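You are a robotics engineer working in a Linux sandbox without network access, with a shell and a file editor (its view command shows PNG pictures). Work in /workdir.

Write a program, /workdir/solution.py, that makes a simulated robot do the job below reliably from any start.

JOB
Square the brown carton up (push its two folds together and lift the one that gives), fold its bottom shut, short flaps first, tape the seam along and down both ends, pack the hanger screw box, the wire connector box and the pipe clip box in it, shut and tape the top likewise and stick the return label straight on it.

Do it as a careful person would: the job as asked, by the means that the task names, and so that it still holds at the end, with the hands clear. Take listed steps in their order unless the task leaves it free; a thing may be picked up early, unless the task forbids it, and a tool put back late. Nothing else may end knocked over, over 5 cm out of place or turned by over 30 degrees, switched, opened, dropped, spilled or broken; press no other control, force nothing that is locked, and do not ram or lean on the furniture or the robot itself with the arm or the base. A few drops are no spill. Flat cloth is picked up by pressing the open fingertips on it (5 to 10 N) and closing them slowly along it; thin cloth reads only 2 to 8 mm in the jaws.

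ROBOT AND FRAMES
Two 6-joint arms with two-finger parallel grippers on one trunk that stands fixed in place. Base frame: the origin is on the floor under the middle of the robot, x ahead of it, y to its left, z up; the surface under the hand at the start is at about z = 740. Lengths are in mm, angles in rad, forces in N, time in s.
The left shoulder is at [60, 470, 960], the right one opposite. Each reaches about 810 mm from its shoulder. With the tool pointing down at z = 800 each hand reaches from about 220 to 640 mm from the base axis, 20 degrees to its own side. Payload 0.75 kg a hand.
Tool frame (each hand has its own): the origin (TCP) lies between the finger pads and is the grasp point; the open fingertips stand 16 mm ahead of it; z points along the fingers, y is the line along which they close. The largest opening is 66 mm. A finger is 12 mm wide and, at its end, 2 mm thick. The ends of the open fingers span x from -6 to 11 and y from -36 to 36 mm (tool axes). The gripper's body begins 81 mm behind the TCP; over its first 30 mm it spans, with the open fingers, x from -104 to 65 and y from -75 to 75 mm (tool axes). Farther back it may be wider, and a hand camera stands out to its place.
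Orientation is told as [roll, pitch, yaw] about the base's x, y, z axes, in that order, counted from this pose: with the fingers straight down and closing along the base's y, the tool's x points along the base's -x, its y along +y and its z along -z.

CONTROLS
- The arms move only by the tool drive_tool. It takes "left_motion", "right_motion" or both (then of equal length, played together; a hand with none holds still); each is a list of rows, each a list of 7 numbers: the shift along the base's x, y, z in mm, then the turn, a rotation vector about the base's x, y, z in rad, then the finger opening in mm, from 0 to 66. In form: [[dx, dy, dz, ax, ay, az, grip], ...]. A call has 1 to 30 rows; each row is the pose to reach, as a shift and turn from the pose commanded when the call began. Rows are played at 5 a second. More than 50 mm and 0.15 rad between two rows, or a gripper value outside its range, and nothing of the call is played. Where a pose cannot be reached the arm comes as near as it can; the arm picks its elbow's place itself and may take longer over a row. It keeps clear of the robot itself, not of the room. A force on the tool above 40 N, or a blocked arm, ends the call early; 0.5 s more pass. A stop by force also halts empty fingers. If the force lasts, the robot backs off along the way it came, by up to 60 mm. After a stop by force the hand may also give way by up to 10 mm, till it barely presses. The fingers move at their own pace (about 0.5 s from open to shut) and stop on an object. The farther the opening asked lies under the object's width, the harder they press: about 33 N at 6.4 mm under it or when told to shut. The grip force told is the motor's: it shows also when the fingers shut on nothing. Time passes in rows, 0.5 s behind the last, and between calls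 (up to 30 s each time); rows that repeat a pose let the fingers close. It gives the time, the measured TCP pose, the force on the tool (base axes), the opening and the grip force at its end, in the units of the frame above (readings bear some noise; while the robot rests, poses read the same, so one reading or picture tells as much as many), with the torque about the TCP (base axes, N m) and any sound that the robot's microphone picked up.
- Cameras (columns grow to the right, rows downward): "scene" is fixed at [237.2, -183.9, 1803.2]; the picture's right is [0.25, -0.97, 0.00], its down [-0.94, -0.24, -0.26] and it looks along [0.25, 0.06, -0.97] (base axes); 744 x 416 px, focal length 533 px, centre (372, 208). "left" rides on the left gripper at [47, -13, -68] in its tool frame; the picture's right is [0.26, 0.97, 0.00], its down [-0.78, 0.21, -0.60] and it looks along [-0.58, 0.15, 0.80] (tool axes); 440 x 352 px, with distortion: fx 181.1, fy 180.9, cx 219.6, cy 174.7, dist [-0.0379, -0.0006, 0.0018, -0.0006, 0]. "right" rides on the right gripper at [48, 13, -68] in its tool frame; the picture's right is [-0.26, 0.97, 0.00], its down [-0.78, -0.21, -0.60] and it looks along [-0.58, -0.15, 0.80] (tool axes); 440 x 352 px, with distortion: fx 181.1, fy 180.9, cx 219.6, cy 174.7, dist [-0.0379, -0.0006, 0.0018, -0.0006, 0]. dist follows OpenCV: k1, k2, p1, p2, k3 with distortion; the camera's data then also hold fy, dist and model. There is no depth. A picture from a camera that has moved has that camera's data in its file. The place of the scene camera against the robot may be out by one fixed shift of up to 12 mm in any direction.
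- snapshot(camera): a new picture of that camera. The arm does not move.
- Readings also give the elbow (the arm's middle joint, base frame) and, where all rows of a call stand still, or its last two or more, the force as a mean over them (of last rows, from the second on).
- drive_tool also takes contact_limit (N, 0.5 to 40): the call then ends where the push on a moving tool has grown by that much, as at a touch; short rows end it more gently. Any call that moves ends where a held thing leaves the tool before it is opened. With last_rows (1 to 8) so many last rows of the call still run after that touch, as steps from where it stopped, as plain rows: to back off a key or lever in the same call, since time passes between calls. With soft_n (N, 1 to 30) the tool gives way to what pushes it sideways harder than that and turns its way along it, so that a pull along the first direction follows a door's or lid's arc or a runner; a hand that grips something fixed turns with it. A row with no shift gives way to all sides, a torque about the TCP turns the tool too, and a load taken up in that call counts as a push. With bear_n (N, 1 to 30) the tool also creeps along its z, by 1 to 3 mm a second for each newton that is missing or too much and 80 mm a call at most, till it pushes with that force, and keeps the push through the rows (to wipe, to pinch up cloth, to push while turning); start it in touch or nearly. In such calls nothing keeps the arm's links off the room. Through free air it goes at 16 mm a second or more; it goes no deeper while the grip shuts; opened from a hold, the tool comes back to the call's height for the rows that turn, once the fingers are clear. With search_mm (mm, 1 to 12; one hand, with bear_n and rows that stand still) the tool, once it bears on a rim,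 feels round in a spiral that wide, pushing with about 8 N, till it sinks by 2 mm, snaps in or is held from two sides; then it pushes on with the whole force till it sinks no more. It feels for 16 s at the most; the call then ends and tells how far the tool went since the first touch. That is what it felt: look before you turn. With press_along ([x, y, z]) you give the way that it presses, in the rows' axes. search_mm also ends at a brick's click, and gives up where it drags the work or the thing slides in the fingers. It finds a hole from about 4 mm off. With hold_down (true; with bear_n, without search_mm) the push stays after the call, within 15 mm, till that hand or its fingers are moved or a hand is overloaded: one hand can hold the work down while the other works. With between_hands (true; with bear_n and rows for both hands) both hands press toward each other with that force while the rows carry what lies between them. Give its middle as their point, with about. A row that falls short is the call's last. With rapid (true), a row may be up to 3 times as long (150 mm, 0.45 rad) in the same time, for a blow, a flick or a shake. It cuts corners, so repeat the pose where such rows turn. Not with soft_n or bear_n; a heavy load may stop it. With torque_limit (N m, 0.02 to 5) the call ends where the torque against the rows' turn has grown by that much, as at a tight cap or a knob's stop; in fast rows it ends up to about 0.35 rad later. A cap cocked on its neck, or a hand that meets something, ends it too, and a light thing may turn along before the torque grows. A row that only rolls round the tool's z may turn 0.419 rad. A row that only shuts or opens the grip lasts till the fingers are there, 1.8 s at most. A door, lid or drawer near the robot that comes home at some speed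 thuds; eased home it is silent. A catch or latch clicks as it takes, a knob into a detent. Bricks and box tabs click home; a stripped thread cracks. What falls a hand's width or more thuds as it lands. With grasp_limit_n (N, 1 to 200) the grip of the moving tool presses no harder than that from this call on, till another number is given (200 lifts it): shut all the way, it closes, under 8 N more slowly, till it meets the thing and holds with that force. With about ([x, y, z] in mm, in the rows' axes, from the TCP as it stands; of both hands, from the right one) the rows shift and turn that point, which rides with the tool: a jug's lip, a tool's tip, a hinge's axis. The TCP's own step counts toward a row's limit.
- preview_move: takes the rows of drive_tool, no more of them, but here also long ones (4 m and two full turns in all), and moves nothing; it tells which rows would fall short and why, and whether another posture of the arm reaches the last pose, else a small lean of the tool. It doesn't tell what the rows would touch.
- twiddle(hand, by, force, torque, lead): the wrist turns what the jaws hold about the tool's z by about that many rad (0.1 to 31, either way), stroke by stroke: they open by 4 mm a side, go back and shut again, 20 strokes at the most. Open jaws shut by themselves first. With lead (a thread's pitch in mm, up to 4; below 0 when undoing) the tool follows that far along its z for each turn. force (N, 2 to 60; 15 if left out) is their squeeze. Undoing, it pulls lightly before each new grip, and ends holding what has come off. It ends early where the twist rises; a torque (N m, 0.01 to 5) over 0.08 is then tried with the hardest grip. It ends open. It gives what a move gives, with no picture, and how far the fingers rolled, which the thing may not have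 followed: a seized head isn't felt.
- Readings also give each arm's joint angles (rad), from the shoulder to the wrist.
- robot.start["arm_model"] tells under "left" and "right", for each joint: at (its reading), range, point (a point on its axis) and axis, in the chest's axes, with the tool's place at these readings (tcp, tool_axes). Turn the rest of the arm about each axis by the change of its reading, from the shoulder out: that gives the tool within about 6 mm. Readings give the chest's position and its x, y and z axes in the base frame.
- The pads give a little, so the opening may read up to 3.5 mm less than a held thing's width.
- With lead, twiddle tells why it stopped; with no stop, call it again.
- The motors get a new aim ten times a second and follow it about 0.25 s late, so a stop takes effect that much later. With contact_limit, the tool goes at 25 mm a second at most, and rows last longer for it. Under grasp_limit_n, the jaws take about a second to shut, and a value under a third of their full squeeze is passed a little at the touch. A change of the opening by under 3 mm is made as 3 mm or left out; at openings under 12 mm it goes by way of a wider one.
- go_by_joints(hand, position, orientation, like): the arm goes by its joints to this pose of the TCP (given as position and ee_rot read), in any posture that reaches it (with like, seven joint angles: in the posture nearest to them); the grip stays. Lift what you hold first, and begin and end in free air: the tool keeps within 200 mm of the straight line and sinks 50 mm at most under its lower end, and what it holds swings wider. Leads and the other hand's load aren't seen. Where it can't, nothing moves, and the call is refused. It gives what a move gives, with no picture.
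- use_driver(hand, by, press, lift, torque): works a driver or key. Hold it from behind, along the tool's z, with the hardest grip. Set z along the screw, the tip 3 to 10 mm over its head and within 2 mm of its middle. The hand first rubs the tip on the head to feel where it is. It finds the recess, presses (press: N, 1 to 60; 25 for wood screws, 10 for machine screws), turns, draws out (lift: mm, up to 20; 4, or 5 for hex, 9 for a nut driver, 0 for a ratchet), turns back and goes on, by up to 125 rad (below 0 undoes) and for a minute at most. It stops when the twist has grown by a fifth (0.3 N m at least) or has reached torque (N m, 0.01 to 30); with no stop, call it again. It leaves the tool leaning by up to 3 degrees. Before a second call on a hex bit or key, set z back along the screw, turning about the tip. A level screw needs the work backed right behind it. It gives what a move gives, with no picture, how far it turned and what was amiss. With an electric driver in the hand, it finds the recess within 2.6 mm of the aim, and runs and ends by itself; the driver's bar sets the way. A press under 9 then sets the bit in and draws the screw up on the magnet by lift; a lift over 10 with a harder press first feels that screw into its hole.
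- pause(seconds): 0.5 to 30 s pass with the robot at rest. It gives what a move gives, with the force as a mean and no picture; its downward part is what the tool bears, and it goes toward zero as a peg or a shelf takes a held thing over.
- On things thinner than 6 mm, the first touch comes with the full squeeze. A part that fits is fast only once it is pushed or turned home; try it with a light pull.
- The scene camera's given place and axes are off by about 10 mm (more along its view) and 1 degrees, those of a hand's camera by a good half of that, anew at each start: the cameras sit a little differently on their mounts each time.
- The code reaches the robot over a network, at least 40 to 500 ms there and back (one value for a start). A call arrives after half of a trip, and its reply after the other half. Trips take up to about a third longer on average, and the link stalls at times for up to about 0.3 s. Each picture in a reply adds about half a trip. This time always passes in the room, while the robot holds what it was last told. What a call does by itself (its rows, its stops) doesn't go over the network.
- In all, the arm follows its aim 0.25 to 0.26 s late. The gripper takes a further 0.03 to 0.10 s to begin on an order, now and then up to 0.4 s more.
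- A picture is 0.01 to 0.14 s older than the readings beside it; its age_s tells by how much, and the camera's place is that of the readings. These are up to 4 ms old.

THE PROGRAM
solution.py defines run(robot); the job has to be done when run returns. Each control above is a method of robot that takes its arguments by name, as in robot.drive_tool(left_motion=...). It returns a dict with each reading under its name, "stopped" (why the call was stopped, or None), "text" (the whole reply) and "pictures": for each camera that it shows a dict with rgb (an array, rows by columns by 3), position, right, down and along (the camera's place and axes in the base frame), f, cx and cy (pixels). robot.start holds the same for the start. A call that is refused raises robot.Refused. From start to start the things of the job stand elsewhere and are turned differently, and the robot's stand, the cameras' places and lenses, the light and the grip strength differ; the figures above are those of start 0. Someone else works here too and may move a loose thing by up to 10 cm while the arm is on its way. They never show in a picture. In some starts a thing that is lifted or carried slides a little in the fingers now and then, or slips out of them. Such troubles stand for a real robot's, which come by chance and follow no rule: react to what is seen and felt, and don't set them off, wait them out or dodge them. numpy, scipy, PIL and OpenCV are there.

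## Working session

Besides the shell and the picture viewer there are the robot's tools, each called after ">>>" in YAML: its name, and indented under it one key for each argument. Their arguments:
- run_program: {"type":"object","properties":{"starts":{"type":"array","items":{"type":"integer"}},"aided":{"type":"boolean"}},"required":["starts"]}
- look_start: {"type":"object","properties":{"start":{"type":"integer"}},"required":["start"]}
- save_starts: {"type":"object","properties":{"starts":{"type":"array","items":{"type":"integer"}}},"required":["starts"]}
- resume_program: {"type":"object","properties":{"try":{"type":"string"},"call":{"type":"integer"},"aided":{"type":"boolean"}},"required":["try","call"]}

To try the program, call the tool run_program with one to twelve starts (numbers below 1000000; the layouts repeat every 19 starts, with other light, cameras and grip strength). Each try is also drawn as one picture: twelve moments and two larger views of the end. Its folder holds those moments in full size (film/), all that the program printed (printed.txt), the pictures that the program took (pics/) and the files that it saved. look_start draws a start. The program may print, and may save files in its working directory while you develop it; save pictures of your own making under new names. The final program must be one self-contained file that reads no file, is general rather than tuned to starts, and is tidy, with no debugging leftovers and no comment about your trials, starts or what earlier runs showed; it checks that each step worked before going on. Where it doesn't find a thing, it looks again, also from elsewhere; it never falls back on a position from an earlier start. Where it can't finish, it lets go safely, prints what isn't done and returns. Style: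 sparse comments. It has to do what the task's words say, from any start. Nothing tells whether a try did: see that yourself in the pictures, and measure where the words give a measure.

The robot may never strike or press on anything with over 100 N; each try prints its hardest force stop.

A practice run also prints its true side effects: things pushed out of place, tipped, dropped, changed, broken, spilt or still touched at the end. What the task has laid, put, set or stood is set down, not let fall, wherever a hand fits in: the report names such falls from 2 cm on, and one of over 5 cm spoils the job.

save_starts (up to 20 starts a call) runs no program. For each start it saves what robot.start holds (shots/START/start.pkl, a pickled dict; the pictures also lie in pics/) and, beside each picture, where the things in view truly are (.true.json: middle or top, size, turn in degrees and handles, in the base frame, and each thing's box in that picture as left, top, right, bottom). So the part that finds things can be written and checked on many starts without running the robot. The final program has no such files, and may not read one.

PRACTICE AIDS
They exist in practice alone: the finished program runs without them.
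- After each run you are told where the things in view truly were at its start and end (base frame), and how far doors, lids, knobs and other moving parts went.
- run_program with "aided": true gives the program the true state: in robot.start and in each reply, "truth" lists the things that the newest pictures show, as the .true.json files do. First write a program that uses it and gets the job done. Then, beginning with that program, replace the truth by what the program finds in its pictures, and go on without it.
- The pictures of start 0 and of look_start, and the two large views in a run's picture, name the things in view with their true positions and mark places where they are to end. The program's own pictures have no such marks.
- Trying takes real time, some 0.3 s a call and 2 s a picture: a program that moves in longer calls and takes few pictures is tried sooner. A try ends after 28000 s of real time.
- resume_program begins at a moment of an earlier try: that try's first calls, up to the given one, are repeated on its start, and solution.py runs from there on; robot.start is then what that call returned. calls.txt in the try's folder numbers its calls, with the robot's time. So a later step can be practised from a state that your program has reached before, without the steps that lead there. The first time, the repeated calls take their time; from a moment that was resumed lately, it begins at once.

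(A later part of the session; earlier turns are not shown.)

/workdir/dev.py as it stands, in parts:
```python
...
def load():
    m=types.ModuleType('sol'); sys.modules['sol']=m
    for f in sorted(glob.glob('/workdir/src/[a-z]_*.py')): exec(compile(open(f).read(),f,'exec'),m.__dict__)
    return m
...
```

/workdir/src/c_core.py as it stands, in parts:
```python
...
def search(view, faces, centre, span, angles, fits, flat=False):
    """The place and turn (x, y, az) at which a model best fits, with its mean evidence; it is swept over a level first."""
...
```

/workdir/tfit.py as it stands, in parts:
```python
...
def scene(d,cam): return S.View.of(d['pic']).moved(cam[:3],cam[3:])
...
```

View /workdir/v/a.png

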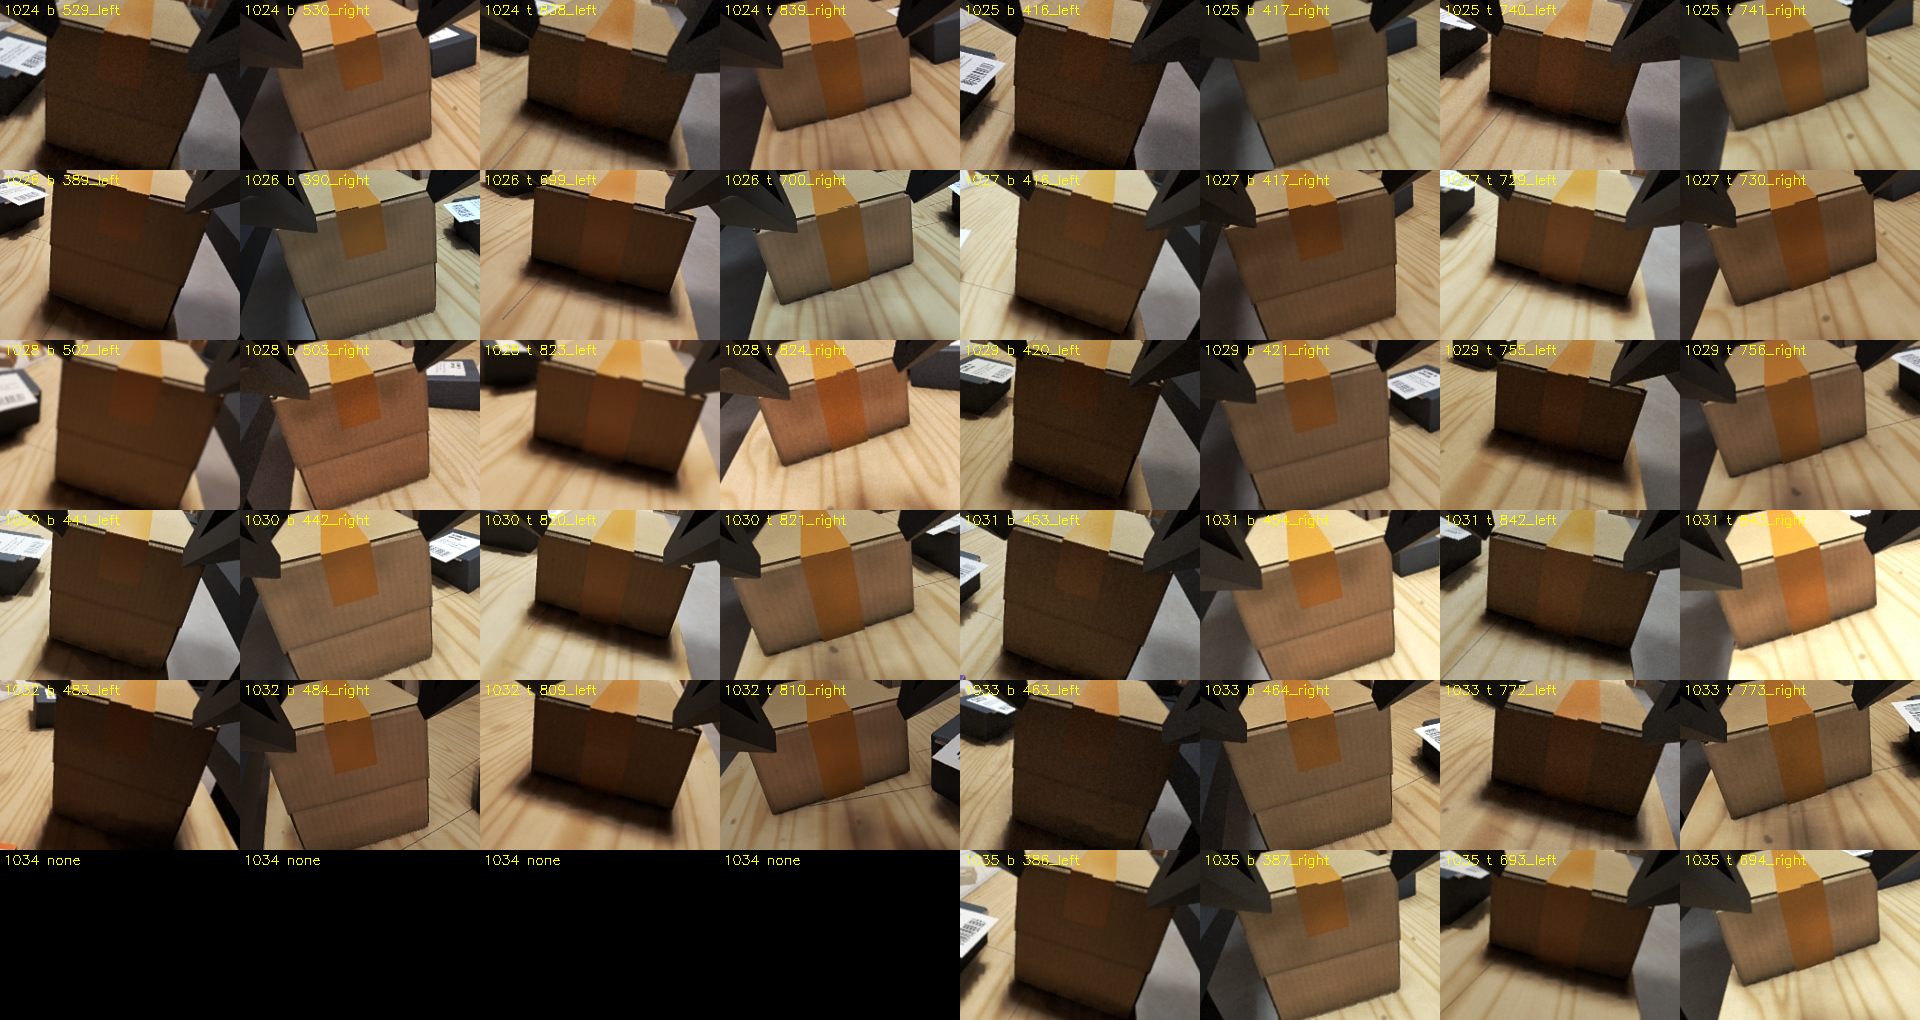

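View /workdir/v/b.png

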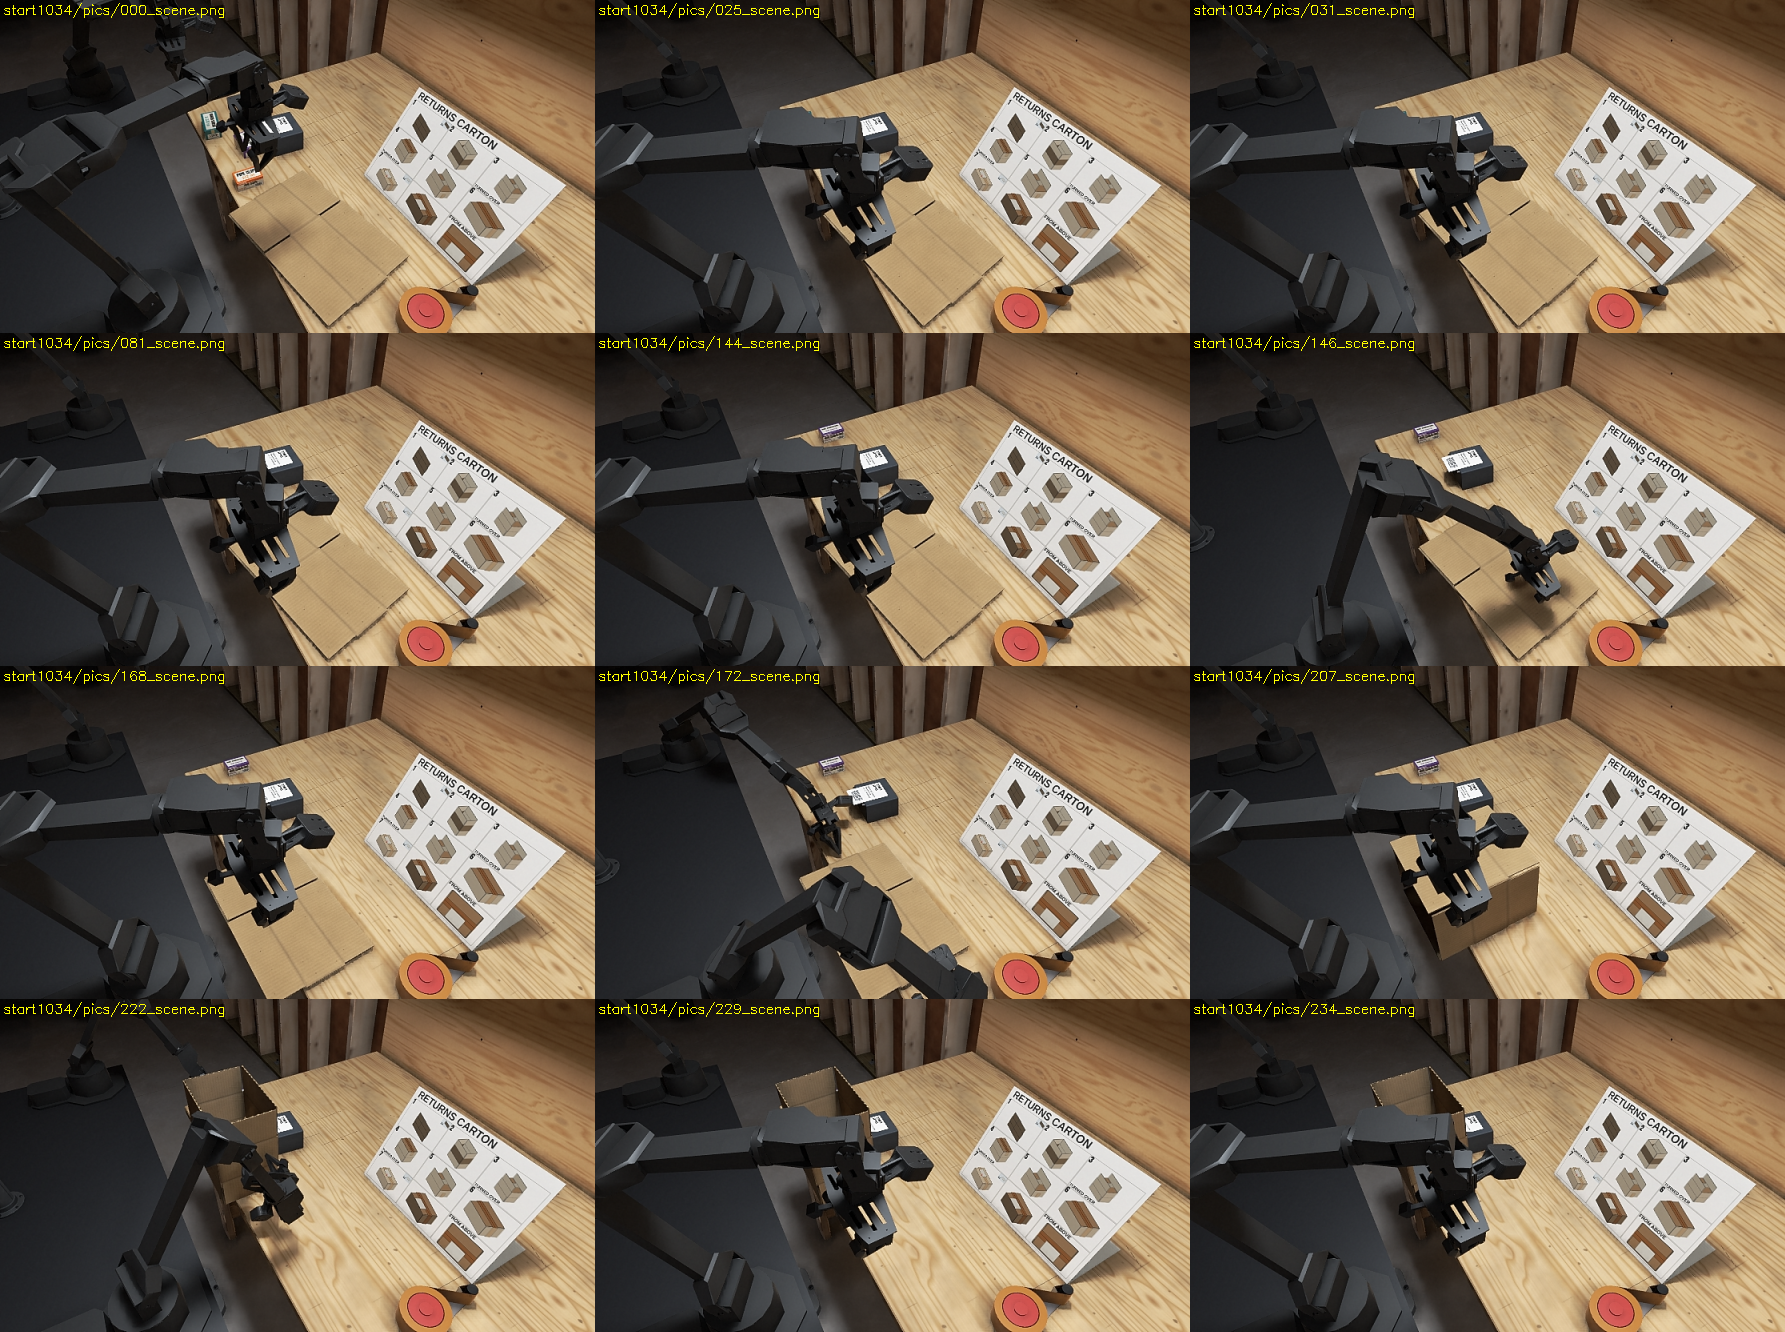

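```bash
cd /workdir; python3 - <<'E'
import glob,json,numpy as np,re
seen={}
for f in glob.glob('runs/*/pics/000_scene.json')+glob.glob('shots/*/pics/*scene.json')+glob.glob('shots/*/*scene.json'):
    m=re.search(r'start(\d+)/|shots/(\d+)/',f); s=int(m.group(1) or m.group(2))
    J=json.load(open(f)); seen[s]=(np.round(J['position']),np.round(J['along'],2),round(J['f']))
for s in sorted(seen):
    p,a,f=seen[s]
    if a[2]>-.9 or s>=1024: print(s,s%19,p,a,f)
print(len(seen))
E
sed -n '/def survey/,/def [a-z_]*(self/p' src/*.py | head -120; grep -n "def " src/c_eyes.py src/c_core.py src/b_world.py
```

```text
4 4 [ 333.  373. 1912.] [ 0.09 -0.48 -0.87] 559
21 2 [ 119. -809. 1420.] [ 0.38  0.68 -0.62] 470
42 4 [ 374.  352. 1925.] [ 0.05 -0.47 -0.88] 570
84 8 [ 278. -918. 1542.] [ 0.22  0.66 -0.72] 454
1024 17 [ 112. -250. 1757.] [ 0.34  0.09 -0.94] 509
1025 18 [ 346. -140. 1788.] [ 0.15  0.06 -0.99] 506
1026 0 [ 330.   -9. 1804.] [ 0.09 -0.15 -0.98] 328
1027 1 [ 351.  114. 1959.] [ 0.09 -0.14 -0.99] 438
1028 2 [ 279. -128. 1789.] [ 0.13  0.04 -0.99] 437
1029 3 [3.710e+02 1.000e+00 1.855e+03] [ 0.13 -0.11 -0.99] 302
1030 4 [ 318.  -60. 1994.] [ 0.09 -0.13 -0.99] 379
1031 5 [ 359. -348. 1768.] [ 0.15  0.28 -0.95] 445
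1032 6 [ 298. -312. 1774.] [ 0.07  0.09 -0.99] 556
1033 7 [  66.  -77. 2125.] [ 0.26 -0.11 -0.96] 568
1034 8 [ 146. -880. 1540.] [ 0.34  0.63 -0.7 ] 468
1035 9 [  33. -241. 2054.] [ 0.32  0.09 -0.94] 572
142
    def survey(self):
        if self.camera is None:
            self.calibrate()
        scene = self.view('scene')
        self.edges = self.edges or find_edges(scene, self.look_down(vec(400, 220, TABLE)))
        fit, (x, y, az, _) = find_flat(scene, scene.blank())
        if fit < LEAST_FIT:
            raise Failed('the carton is not to be seen')
        self.carton, self.empty = Thing((x, y, TABLE + CARD), az), scene.blank()
        self.remember(scene, lying_faces(scene, x, y, az, 2), True)
        self.see_label()
        self.see_boxes(*BOXES)
        self.see_gun()
        self.home()

    def remember(self, scene, faces, first=False):
src/c_eyes.py:12:    def __init__(self, robot):
src/c_eyes.py:17:    def view(self, camera):
src/c_eyes.py:25:    def calibrate(self):
src/c_eyes.py:40:    def survey(self):
src/c_eyes.py:55:    def remember(self, scene, faces, first=False):
src/c_eyes.py:62:    def on_table(self, p):
src/c_eyes.py:65:    def look_down(self, spot):
src/c_eyes.py:74:    def see_label(self):
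src/c_eyes.py:82:    def box_in(self, view, name, centre, span, others):
src/c_eyes.py:86:    def see_boxes(self, *names):
src/c_eyes.py:105:    def see_box(self, hand, name):
src/c_eyes.py:117:    def see_gun(self):
src/c_eyes.py:127:    def see_fallen_gun(self):
src/c_eyes.py:142:    def see_held_gun(self, hand, *cameras):
src/c_eyes.py:149:    def see_handle(self):
src/c_eyes.py:152:    def see_lying(self, wide=True):
src/c_eyes.py:162:    def see_standing(self, *free, hidden=False):
src/c_eyes.py:173:    def glance(self, hidden=True):
src/c_eyes.py:180:    def views_of(self, spot, hand):
src/c_eyes.py:190:    def see_held_label(self, hand, az):
src/c_eyes.py:195:    def see_stuck_label(self):
src/c_eyes.py:202:    def bare_halves(self):
src/c_core.py:9:def blur(image, sigma):
src/c_core.py:13:def ramp(x, low, high):
src/c_core.py:18:def disc(radius):
src/c_core.py:22:def steps(tones):
src/c_core.py:32:def edge_maps(contrast, faint):
src/c_core.py:36:def maximise(score, start, spread, rounds=14, count=40):
src/c_core.py:56:    def __init__(self, rgb, eye, axes, focal, centre):
src/c_core.py:61:    def of(cls, picture):
src/c_core.py:70:    def blank(self):
src/c_core.py:73:    def moved(self, shift, swing=np.zeros(3)):
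src/c_core.py:76:    def carried(self, old, new, slip):
src/c_core.py:81:    def project(self, points):
src/c_core.py:85:    def rays(self, pixels):
src/c_core.py:89:    def on_level(self, pixels, z):
src/c_core.py:93:    def facing(self, point, span, grain):
src/c_core.py:103:    def from_above(self, point, span, grain):
src/c_core.py:110:    def sample(self, image, points):
src/c_core.py:113:    def pixels(self):
src/c_core.py:116:    def tones(self, sigma=.8):
src/c_core.py:121:    def weigh(self, regions, edges):
src/c_core.py:126:    def paint(self, faces):
src/c_core.py:142:    def score(self, faces):
src/c_core.py:148:    def share(self, faces):
src/c_core.py:153:def panel(view, origin, u, v):
src/c_core.py:160:def lying_faces(view, x, y, az, angle):
src/c_core.py:177:def standing_faces(view, height, x, y, az, shear, *angles, gap=False):
src/c_core.py:194:def bare_wood(tones):
src/c_core.py:199:def carton_view(view, empty, point, span=520):
src/c_core.py:222:def paint_view(view):
src/c_core.py:236:def oblong(k, e0, e1, half, *heights):
src/c_core.py:240:def box_faces(name, floor, x, y, az):
src/c_core.py:247:def label_faces(k):
src/c_core.py:251:def feeder_faces(x, y, az):
src/c_core.py:256:def drum(along, across, radius, *sides):
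src/c_core.py:270:def gun_faces(view, origin, axes):
src/c_core.py:278:def gun_thing(origin, axes):
src/c_core.py:282:def lying_gun(x, y, az, rest=0):
src/c_core.py:288:def ground(z=TABLE, grain=2.):
src/c_core.py:293:def wood_grain(view, points):
src/c_core.py:302:def match_grain(scene, view, points, reach, half=12):
src/c_core.py:319:def finger_corners(views, pose):
src/c_core.py:334:def calibrate(scene, shots, points):
src/c_core.py:339:    def split(z):
src/c_core.py:343:    def views(z):
src/c_core.py:348:    def misfit(z):
src/c_core.py:353:    def residuals(z, scale):
src/c_core.py:374:def find_flat(scene, empty):
src/c_core.py:377:    def score(x):
src/c_core.py:385:def surprise(x, expected, spread):
src/c_core.py:390:def fit_lying(scene, empty, guess, wide):
src/c_core.py:393:    def score(x):
src/c_core.py:405:def fit_standing(scene, empty, height, guess, free):
src/c_core.py:414:    def score(x):
src/c_core.py:418:    def flaps(x):
src/c_core.py:431:def search(view, faces, centre, span, angles, fits, flat=False):
src/c_core.py:444:    def score(x):
src/c_core.py:452:def find_box(view, name, centre, span, fits):
src/c_core.py:458:def find_label(view, fits):
src/c_core.py:463:def find_stuck_label(view, k):
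src/c_core.py:471:def fit_held_label(view, tip, az):
src/c_core.py:475:    def faces(along, across, skew):
src/c_core.py:486:def find_gun(view):
src/c_core.py:492:def find_fallen_gun(views):
src/c_core.py:502:        def score(x):
src/c_core.py:514:def taped(scene, close, k, side):
src/c_core.py:531:def find_edges(scene, close):
src/c_core.py:537:    def wood_in(view):
src/c_core.py:547:def hanging_gun(hand, pose, lean, along, across, aside):
src/c_core.py:555:def fit_hanging(views, hand, pose, guess):
src/c_core.py:559:    def score(x):
src/c_core.py:569:def handle_distance(view, pose):
src/b_world.py:18:    def __init__(self, c, az, size=None):
src/b_world.py:24:    def at(self, e=0., f=0., z=0.):
src/b_world.py:27:    def local(self, p):
src/b_world.py:30:    def outline(self):
src/b_world.py:34:    def distance(self, p):
src/b_world.py:40:    def gap(self, other):
src/b_world.py:49:def gun_parts(gun):
src/b_world.py:54:def hand_gap(p, R, things):
src/b_world.py:59:def flap_point(k, flap, radius, angle, along=0., off=5.):
src/b_world.py:87:def zone_gaps(centres, az, zones, points):
src/b_world.py:96:def outlines(things):
src/b_world.py:100:def place_costs(need, things, edges, now, centres, az, lane=None):
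src/b_world.py:123:def plan_place(need, things, edges, now, lane=None, turns=None):
src/b_world.py:133:def label_grip(label, skew, roll, back=0):
src/b_world.py:137:def plan_label(label, things, edges, now):
```

```bash
cd /workdir; sed -n 1,125p src/c_eyes.py; sed -n '/^def find_edges/,/^def hanging_gun/p' src/c_core.py; sed -n '/^def bare_wood/,/^def carton_view/p;/^def ground/,/^def find_flat/p' src/c_core.py; grep -n "edges" src/d_steps.py src/b_world.py
```

```text
# ---------------------------------------------------------------- looking

# Fingertip places of both hands, then azimuth, tilt and roll, for the pictures that calibrate the cameras.
LOOKS = (((340, 60, 1030), (340, -640, 1025), 0, 12, 0), ((450, 250, 870), (450, -400, 870), 20, 10, 0),
         ((400, 110, 900), (400, -200, 900), 90, 0, 0), ((400, 90, 880), (400, -190, 880), 90, 45, 0),
         ((330, 0, 1000), (330, -200, 1000), 90, 60, 180))


class Eyes(Arms):
    """Finds the things and keeps track of them."""

    def __init__(self, robot):
        super().__init__(robot)
        self.camera = self.edges = None
        self.boxes, self.flaps, self.wall_angle, self.skew = {}, dict.fromkeys(FLAPS, 0), 2, 0

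    def view(self, camera):
        view = View.of(self.call('snapshot', camera=camera)['pictures'][camera])
        if self.camera is None:
            return view
        if camera == 'scene':
            return view.moved(self.camera[:3], self.camera[3:])
        return view.carried(self.reading(camera), self.pose(camera), self.errors[camera][6:])

    def calibrate(self):
        self.jaws.update(left=66, right=66)
        self.home()
        scene, shots = self.view('scene'), {h: [(self.view(h), self.reading(h))] for h in HANDS}
        for *tips, az, tilt, roll in LOOKS:
            self.travel({h: tip_at(vec(*tip), aim(-SIDE[h] * az, tilt, SIDE[h] * roll)) for h, tip in zip(HANDS, tips)})
            for h in HANDS:
                shots[h].append((self.view(h), self.reading(h)))
        self.home()
        x, y, az, _ = find_flat(scene, scene.blank())[1]
        points, flat = ground(), Thing(Thing((x, y, TABLE), az).at(-83), az, (408, 274, 9))
        points[..., 2] += 9 * (flat.distance(points) == 0)
        self.camera, self.errors = calibrate(scene, shots, points)
        self.cmd = {h: self.as_true(h, self.cmd[h]) for h in HANDS}

    def survey(self):
        if self.camera is None:
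            self.calibrate()
        scene = self.view('scene')
        self.edges = self.edges or find_edges(scene, self.look_down(vec(400, 220, TABLE)))
        fit, (x, y, az, _) = find_flat(scene, scene.blank())
        if fit < LEAST_FIT:
            raise Failed('the carton is not to be seen')
        self.carton, self.empty = Thing((x, y, TABLE + CARD), az), scene.blank()
        self.remember(scene, lying_faces(scene, x, y, az, 2), True)
        self.see_label()
        self.see_boxes(*BOXES)
        self.see_gun()
        self.home()

    def remember(self, scene, faces, first=False):
        """Keep a picture of the table without the carton; later, only lit wood is added to it."""
        old, new = self.empty.tones(1.), scene.tones(1.)
        better = bare_wood(new) & (~bare_wood(old) | (new[0] > old[0] + .06))
        take = (cv2.dilate(scene.paint(faces), disc(5)) == 0) & (better | first)
        self.empty.rgb[take] = scene.rgb[take]

    def on_table(self, p):
        return (p[..., 0] > self.edges[0] - 15) & (p[..., 0] < FAR_LIMIT) & (p[..., 1] < self.edges[1] + 20)

    def look_down(self, spot):
        """A picture of a spot on the table from the nearer hand, which then leaves again."""
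        hand, tilt = HANDS[int(spot[1] < -60)], np.interp(spot[0], (380, 620), (0, 25))
        self.jaws[hand] = 66
        self.travel({hand: (level(spot - (20 + 5 * tilt) * X, 1040), aim(0, tilt))})
        view = self.view(hand)
        self.home(hand)
        return view

    def see_label(self):
        for spot in None, (570, 40), (570, -100):
            self.label = find_label(self.look_down(vec(*spot, TABLE)) if spot else self.view('scene'), self.on_table)
            if self.label:
                self.feeder = Thing(level(self.label.at(14), TABLE), self.label.az, FEEDER)
                return self.label
        raise Failed('the label is not to be seen')

    def box_in(self, view, name, centre, span, others):
        return find_box(view, name, centre, span,
                        lambda p: self.on_table(p) & np.all([t.distance(p) > 12 for t in (self.feeder, *others)], 0))

    def see_boxes(self, *names):
        """Look over the whole table; where glare washes a colour out, a hand looks again from close by."""
        found, view, tried = dict.fromkeys(names, (0, None)), self.view('scene'), []
        sweep = [vec(x, y, TABLE) for x in (320, 500) for y in (-130, 90, 310)]
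        while view:
            for name in sorted(names, key=TINTS.get):
                others = [box for other, (share, box) in found.items() if other != name and share > SURE_BOX]
                others += [box for other, box in self.boxes.items() if other not in names]
                if found[name][0] <= SURE_BOX:
                    found[name] = max(found[name], self.box_in(view, name, vec(450, 80, TABLE), 860, others), key=lambda fit: fit[0])
            unsure = [box.c for share, box in found.values() if share <= SURE_BOX and box]
            spots = [p for p in unsure + sweep if all(norm(p - q) > 70 for q in tried)]
            tried += spots[:1]
            view = spots and min(share for share, _ in found.values()) <= SURE_BOX and self.look_down(spots[0])
        for name, (share, box) in found.items():
            if share < LEAST_BOX:
                raise Failed(f'the {name} is not to be seen')
            self.boxes[name] = box

    def see_box(self, hand, name):
        others = [box for other, box in self.boxes.items() if other != name]
        share, box = self.box_in(self.view(hand), name, self.boxes[name].c, 400, others)
        there = share > (LEAST_BOX if norm(box.c - self.boxes[name].c) < 20 else SURE_BOX)
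        if there:
            self.boxes[name] = box
        else:
            self.shift(hand, 100 * Z)
            self.home(hand)
            self.see_boxes(*self.boxes)
        return there

    def see_gun(self):
        self.jaws['right'] = 66
        for y in -640, -500, -780:
            self.travel({'right': (vec(340, y, 1040), aim(0, 12))})
            gun = find_gun(self.view('right'))
            if gun:
                self.gun = gun
                return gun
        raise Failed('the tape gun is not to be seen')
def find_edges(scene, close):
    """The table's near edge (x) and left edge (y); the hand's picture fills in where the other ends or is hidden."""
    points = ground()
    x, y = points[0, :, 0], points[:, 0, 1]
    middle = (abs(points[..., 0] - 460) < 120) & (abs(points[..., 1] - 80) < 150)

    def wood_in(view):
        light, red, yellow = (view.sample(tone, points) for tone in view.tones(1.))
        warm = red + yellow
        return np.uint8((warm > .5 * np.percentile(warm[middle], 85)) & (light > np.percentile(light[middle], 70) - .6))

    wood = wood_in(scene) | cv2.erode(wood_in(close), disc(4))
    edge = x[np.cumsum(.35 - wood[(y > -150) & (y < 200)].mean(0)).argmax()]
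    return edge, y[np.cumsum((wood[:, (x > edge + 15) & (x < edge + 300)].mean(1) - .3) * (y > 0)).argmax()]


def hanging_gun(hand, pose, lean, along, across, aside):
def bare_wood(tones):
    light, warm = tones[0], tones[1] + tones[2]
    return (warm > .6 * np.percentile(warm, 75)) & (light > np.percentile(light, 85) - .35)


def carton_view(view, empty, point, span=520):
def ground(z=TABLE, grain=2.):
    x, y = np.meshgrid(np.arange(150, 760, grain), np.arange(-880, 540, grain))
    return np.dstack([x, y, np.full_like(x, z)])


def wood_grain(view, points):
    """The pattern of the table as seen from above, and where it shows well."""
    light, red, yellow = view.tones(1.)
    wood = np.float32((red > 0) & (red + yellow > .15) & (red + yellow < 1.1) & (light > np.percentile(light, 90) - 1.3))
    d, top = points - view.eye, view.sample(light, points)
    return (np.clip(blur(top, .8) - blur(top, 3), -.06, .06),
            view.sample(wood, points) * (np.linalg.norm(d, axis=2) < -2.1 * d[..., 2]) * (d @ view.axes[:, 2] > 0))


def match_grain(scene, view, points, reach, half=12):
    """Pixels of the two pictures that show the same patches of the table, with their heights."""
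    whole, (part, clear) = wood_grain(scene, points)[0], wood_grain(view, points)
    pairs, m = [], half + reach
    spots = np.argwhere(cv2.blur(clear, (2 * half + 1,) * 2)[m:-m:7, m:-m:7] > .93) * 7 + m
    for i, j in spots[::1 + len(spots) // 160]:
        fit = cv2.matchTemplate(whole[i - m:i + m + 1, j - m:j + m + 1], part[i - half:i + half + 1, j - half:j + half + 1],
                                cv2.TM_CCOEFF_NORMED)
        _, best, _, (x, y) = cv2.minMaxLoc(fit)
        if best > .6 and 0 < min(x, y) and max(x, y) < 2 * reach:
            pairs.append([*scene.project(points[i + y - reach, j + x - reach]), *view.project(points[i, j]), points[i, j, 2]])
    return np.reshape(pairs, (-1, 5))


FINGER_CORNERS = np.array([[6, 34.3, TIP], [6, -34.3, TIP]])


def finger_corners(views, pose):
    """The open fingers' corners in a hand's pictures: black in all of them."""
    view, (p, R) = views[0], pose
    grey = blur(np.max([v.rgb.mean(2) for v in views], 0), 1)
    blobs, corners = cv2.connectedComponents(np.uint8(grey < .38 * np.percentile(grey, 75)))[1], []
    for corner in FINGER_CORNERS:
        at, *ends = view.project(p + (corner + [[0, 0, 0], [-11, 0, 0], [3, .35 * corner[1], -20]]) @ R.T)
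        near = blobs * (np.linalg.norm(view.pixels() - at, axis=2) < 50)
        if not near.any():
            raise Failed('a finger does not show in its camera')
        finger = view.pixels()[near == np.bincount(near[near > 0]).argmax()]
        corners.append(finger[np.argmin(finger @ sum(unit(end - at) for end in ends))])
    return np.array(corners)


def calibrate(scene, shots, points):
    """Errors of the scene camera, the joints and the hand cameras that make all pictures of the table agree."""
    spread = np.r_[12, 12, 15, [.017] * 3, np.tile([.015, .012, .012, .05, .04, .06, 5, 5, 5, .01, .01, .01], 2)]
    corners = {h: finger_corners([view for view, _ in shots[h]], shots[h][0][1]) for h in HANDS}

    def split(z):
        camera, *hands = np.split(z * spread, [6, 18])
        return camera, dict(zip(HANDS, hands))

    def views(z):
        camera, errors = split(z)
        return scene.moved(camera[:3], camera[3:]), [view.carried(pose, offset_pose(h, pose, errors[h][:6]), errors[h][6:])
                                                     for h in HANDS for view, pose in shots[h]]

    def misfit(z):
        above, below = views(z)
        return np.concatenate([(view.on_level(m[:, 2:4], m[:, 4]) - above.on_level(m[:, :2], m[:, 4]))[:, :2]
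                               for view, m in zip(below, matches)])

    def residuals(z, scale):
        errors, miss = split(z)[1], misfit(z)
        size = np.linalg.norm(miss, axis=1, keepdims=True) / scale + 1e-9
        tips = [shots[h][0][0].carried(shots[h][0][1], (0 * Z, np.eye(3)), errors[h][6:]).project(FINGER_CORNERS) - corners[h]
                for h in HANDS]
        return np.r_[(miss * np.sqrt(np.log1p(size ** 2)) / size).ravel() / 6, np.ravel(tips) / 1.5, z]

    z = np.zeros(len(spread))
    for reach, scale in (30, 12), (12, 4), (5, 2.5):
        above, below = views(z)
        matches = [match_grain(above, view, points, reach) for view in below]
        z = least_squares(residuals, z, args=(scale,), max_nfev=12, ftol=1e-4).x
    good = np.linalg.norm(misfit(z), axis=1) < 4
    log('calibrated', good.sum(), len(good), [len(m) for m in matches], z)
    if good.sum() < max(150, .5 * len(good)):
        raise Failed('the cameras do not agree')
    return split(z)


# ---------------------------------------------------------------- finding things

def find_flat(scene, empty):
src/d_steps.py:149:        edge, left_edge = self.edges
src/d_steps.py:232:        now, then = (plan_place(STAGES['square'], [self.feeder, *gun_parts(gun)], self.edges, self.carton)[0] for gun in (self.gun, aside))
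src/d_steps.py:242:        self.places = {stage: plan_place(STAGES[stage], self.obstacles(*BOXES), self.edges, self.carton)[1] for stage in STAGES}
src/d_steps.py:273:        scene = STAGES['square'], self.obstacles(), self.edges, k
src/d_steps.py:286:            if room(place) > min(8, room(k)) and max(self.edges[0] + 40, ROBOT_FRONT + 130) < place.at(e)[0] < FAR_LIMIT - 130:
src/d_steps.py:393:        over, near = np.maximum(0, reach - 640), np.maximum(0, max(ROBOT_FRONT + 110, self.edges[0] + 13) - centres[:, 0])
src/d_steps.py:490:        place = plan_place(STAGES['bottom' if height == ON_FLAPS else 'top'], self.obstacles(), self.edges, self.carton)[1]
src/d_steps.py:516:            scene = STAGES['bottom' if k.c[2] == ON_FLAPS else 'top'], self.obstacles(), self.edges, k
src/d_steps.py:573:        if p[0] > self.edges[0]:
src/d_steps.py:1177:            _, hand, skew, roll, place = plan_label(self.label, self.obstacles(), self.edges, k)
src/b_world.py:100:def place_costs(need, things, edges, now, centres, az, lane=None):
src/b_world.py:102:    (edge, left_edge), points = edges, outlines(things)
src/b_world.py:123:def plan_place(need, things, edges, now, lane=None, turns=None):
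src/b_world.py:128:    costs = np.array([place_costs(need, things, edges, now, centres, az, lane) for az in turns])
src/b_world.py:137:def plan_label(label, things, edges, now):
src/b_world.py:149:            cost, place = plan_place(need, things, edges, now, lane)
```

```bash
cd /workdir; cat tedge.py; cat tl.py; sed -n 60,135p src/b_world.py
```

```text
from tl import *
import sys,re
best={}
for f in sorted(glob.glob('/workdir/runs/*/p/0021_scene.pkl'),key=os.path.getmtime):
    best[int(re.search(r'start(\d+)',f)[1])]=f
for s in sorted(best,key=lambda s:(s%19,s)):
    d=load(best[s]); st=glob.glob(best[s].split('/p/')[0]+'/st_*.pkl')
    if 'view' not in d or not st: continue
    err=pickle.load(open(max(st,key=os.path.getmtime),'rb'))['errors']['left']
    h=load(best[s].replace('0021_scene','0006_left')); w=S.View.of(h['pic']).carried(h['pose']['left'],S.offset_pose('left',h['pose']['left'],err[:6]),err[6:])
    print(s%19,s,*['%.0f'%x for x in S.find_edges(cview(d),w)],end=' | ')
"""Test data loader."""
import cv2,numpy as np,pickle,glob,os,json
from mont import mont
np.set_printoptions(precision=1,suppress=True,linewidth=200)
def load(f):
    if not f.endswith('.pkl'): f=glob.glob('/workdir/runs/'+f.split('/')[0]+'/p/'+f.split('/')[1]+'*.pkl')[0]
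    d=pickle.load(open(f,'rb')); d['pic']['rgb']=cv2.imread(f[:-4]+'.png')[...,::-1].copy(); d['file']=f
    d['T']={t['name'].replace('brown carton ',''):t for t in d['truth'] or []}; d['cam']=f[:-4].split('_')[-1]
    return d
def proj(pic,p):
    d=(np.asarray(p,float)-pic['position'])@np.array([pic['right'],pic['down'],pic['along']]).T
    return d[...,:2]/d[...,2:]*pic['f']+(pic['cx'],pic['cy'])
def crop(im,c,r,s):
    cx,cy=int(c[0]),int(c[1]); i=cv2.copyMakeBorder(im,400,400,400,400,0)
    return cv2.resize(i[cy+400-r:cy+400+r,cx+400-r:cx+400+r],None,fx=s,fy=s,interpolation=cv2.INTER_CUBIC)

if os.path.exists('/workdir/v/a.png'): os.remove('/workdir/v/a.png')
import dev,time
S=dev.load()
def true_standing(d,guess):
    T=d['T']; cs=[]
    for n,t in T.items():
        if n.endswith('flap') and 'axis' in t and abs(t['axis'][2])<.2:
            pv=np.array(t['pivot'],float); a=S.azimuth(t['axis']); long=n.split()[0] in('front','back')
            if long:
                az=S.wrap(a-90,180)+90; f=S.heading(az-90); cs.append((pv-np.sign((pv-guess.c)@f)*87*f,az))
    if not cs: return None,{}
    k=S.Thing(np.mean([c for c,_ in cs],0),np.mean([a for _,a in cs])); ang={}
    up='bottom' if guess.c[2]>850 else 'top'
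    for n in ('left','right','front','back'):
        m=f'{n} {up} flap'
        if m in T:
            q=k.local(np.array(T[m]['pivot'])); ang[('left' if q[0]>0 else 'right') if n in('left','right') else ('back' if q[1]>0 else 'front')]=T[m]['now']
    return k,ang
def overlay(v,faces,s=1):
    im=v.rgb[...,::-1].copy(); c=v.paint(faces); im[c>=S.EDGES]=(0,0,255); return im
def grey(a,lo=-1,hi=1): return cv2.applyColorMap(np.clip((a-lo)/(hi-lo)*255,0,255).astype(np.uint8),cv2.COLORMAP_TURBO)
def calib(run):
    r=int(run.split('start')[1].split('/')[0]); return pickle.load(open(f'/workdir/v/c_{r}.pkl','rb')) if os.path.exists(f'/workdir/v/c_{r}.pkl') else (np.zeros(6),{h:np.zeros(12) for h in S.HANDS})
def cview(d):
    """calibrated view of a saved picture"""
    if 'view' in d: return S.View(d['pic']['rgb'] if 'dist' not in d['pic'] else S.View.of(d['pic']).rgb,*d['view'])
    cam,err=calib(d['file']); v=S.View.of(d['pic']); h=d['cam']
    if h=='scene': return v.moved(cam[:3],cam[3:])
    return v.carried(d['pose'][h],S.offset_pose(h,d['pose'][h],err[h][:6]),err[h][6:])
def top(v,k,z,w,h,g=.5):
    e,f=np.meshgrid(np.arange(-w/2,w/2,g),np.arange(-h/2,h/2,g))
    return v.sample(v.rgb,S.level(k.c,z)+e[...,None]*k.e+f[...,None]*k.f)
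    """On the outer face of an upper flap of the standing carton; angle 90 is shut."""
    out, half, hinge, side = {'left': (k.e, LENGTH / 2 + 1, 47, k.f), 'right': (-k.e, LENGTH / 2 + 1, 47, k.f),
                              'front': (-k.f, WIDTH / 2 + 1, 51.5, k.e), 'back': (k.f, WIDTH / 2 + 1, 51.5, k.e)}[flap]
    return (k.c + half * out + hinge * Z + along * side + radius * (cos(angle) * Z - sin(angle) * out)
            + off * (cos(angle) * out + sin(angle) * Z))


# What each stage needs round the carton: rectangles (e0, e1, f0, f1) that must be free above a height,
# places (e, f, z) that each wrist must reach, the ends of its middle line, and their good and least distance
# from the table's edge.
FOOT = (-130, 130, -90, 90, 0)
STAGES = {
    'square': dict(free=[(-290, 134, -138, 138, 0), (0, 198, -138, 138, 50), (0, 270, -20, 20, 0),
                         (170, 250, -105, 65, 50), (-430, 0, -40, 40, 0)],
                   left=[(290, 0, 895), (370, 0, 830)], right=[(-70, 0, 1060), (-190, 0, 1110), (-450, 0, 900)],
                   ends=(-300, 150), margin=(42, 17), wish=None),
    'bottom': dict(free=[FOOT, (-290, 290, -30, 30, 45)],
                   left=[(218, 83, 1150), (221, -115, 1170), (150, 0, 1110)],
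                   right=[(-91, -87, 1180), (-87, 46, 1150), (-497, -164, 930), (-340, 0, 875)],
                   ends=(-120, 120), margin=(108, 42), wish=(395, -60, 90)),
    'top': dict(free=[FOOT, (-400, 340, -45, 35, 45)],
                left=[(210, 100, 1040), (221, -115, 1090), (24, 0, 975), (0, -24, 1020), (90, 0, 1160)],
                right=[(-91, -87, 1100), (-87, 46, 1070), (-497, -164, 850), (-340, 0, 815)],
                ends=(-120, 120), margin=(105, 42), wish=(395, 0, 90)),
}


def zone_gaps(centres, az, zones, points):
    """Least distance of points (x, y, top) from the zones, for each carton place."""
    d = points[None, :, :2] - centres[:, None, :2]
    e, f = d @ heading(az)[:2], d @ heading(az - 90)[:2]
    gaps = [np.where(points[:, 2] > TABLE + z, np.maximum(np.maximum(e0 - e, e - e1), np.maximum(f0 - f, f - f1)), 99).min(1)
            for e0, e1, f0, f1, z in zones]
    return np.min(gaps, 0)


def outlines(things):
    return np.array([level(p, TABLE + t.size[2]) for t in things for p in t.outline()])


def place_costs(need, things, edges, now, centres, az, lane=None):
    """How awkward each place of the carton is for a stage; with a lane to keep free, it is slid there."""
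    (edge, left_edge), points = edges, outlines(things)
    wish = need['wish'] or (*now.c[:2], 90)
    cost = (.0005 if lane else .004) * np.sum((centres[:, :2] - wish[:2]) ** 2, 1) + (.05 if lane else .3) * (az - wish[2]) ** 2
    gaps = [zone_gaps(centres, az, need['free'], points)]
    if lane:
        way = [zone_gaps(now.c + t * (centres - now.c), now.az + t * (az - now.az), [FOOT], points) for t in (0, .3, .6)]
        gaps = [np.minimum(gaps[0], np.minimum(*way[1:]) + np.maximum(10, 10 - way[0])), zone_gaps(centres, az, [FOOT], outlines([lane])) + 15]
    cost += sum(.25 * np.maximum(0, 40 - gap) ** 2 + 12 * np.maximum(0, 15 - gap) ** 2 for gap in gaps)
    for h in HANDS:
        for e, f, z in need[h]:
            wrist = centres + e * heading(az) + f * heading(az - 90) + z * Z
            cost += np.maximum(0, np.linalg.norm(wrist - SHOULDER[h], axis=1) - 565) ** 2
            cost += (z < 920) * np.maximum(0, ROBOT_FRONT + 100 + f / 2 - wrist[:, 0]) ** 2
    near, far = sorted(end * cos(az) for end in need['ends'])
    for margin, weight in zip(need['margin'], (.6, 12)):
        cost += weight * np.maximum(0, edge + margin - near - centres[:, 0]) ** 2
    cost += np.maximum(0, ROBOT_FRONT + 150 - near / (2 if need['wish'] else 1) - centres[:, 0]) ** 2
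    cost += np.maximum(0, centres[:, 0] + 150 + far - FAR_LIMIT) ** 2
    return cost + .5 * np.maximum(0, centres[:, 1] + (135 if lane else 265) - left_edge) ** 2


def plan_place(need, things, edges, now, lane=None, turns=None):
    """The least cost and its place."""
    centres = np.array([(x, y, 0.) for x in np.arange(330, 560, 5) for y in np.arange(-380, 300 if lane else 120, 10)])
    if turns is None:
        turns = range(70, 111, 10) if lane else range(80, 111, 5) if need['wish'] else range(75, 126, 5)
    costs = np.array([place_costs(need, things, edges, now, centres, az, lane) for az in turns])
    i, j = np.unravel_index(costs.argmin(), costs.shape)
    return costs[i, j], Thing(centres[j], turns[i])


def label_grip(label, skew, roll, back=0):
    return tip_at(label.at(-40) - back * heading(label.az + skew), aim(label.az + skew, 72, roll))
```

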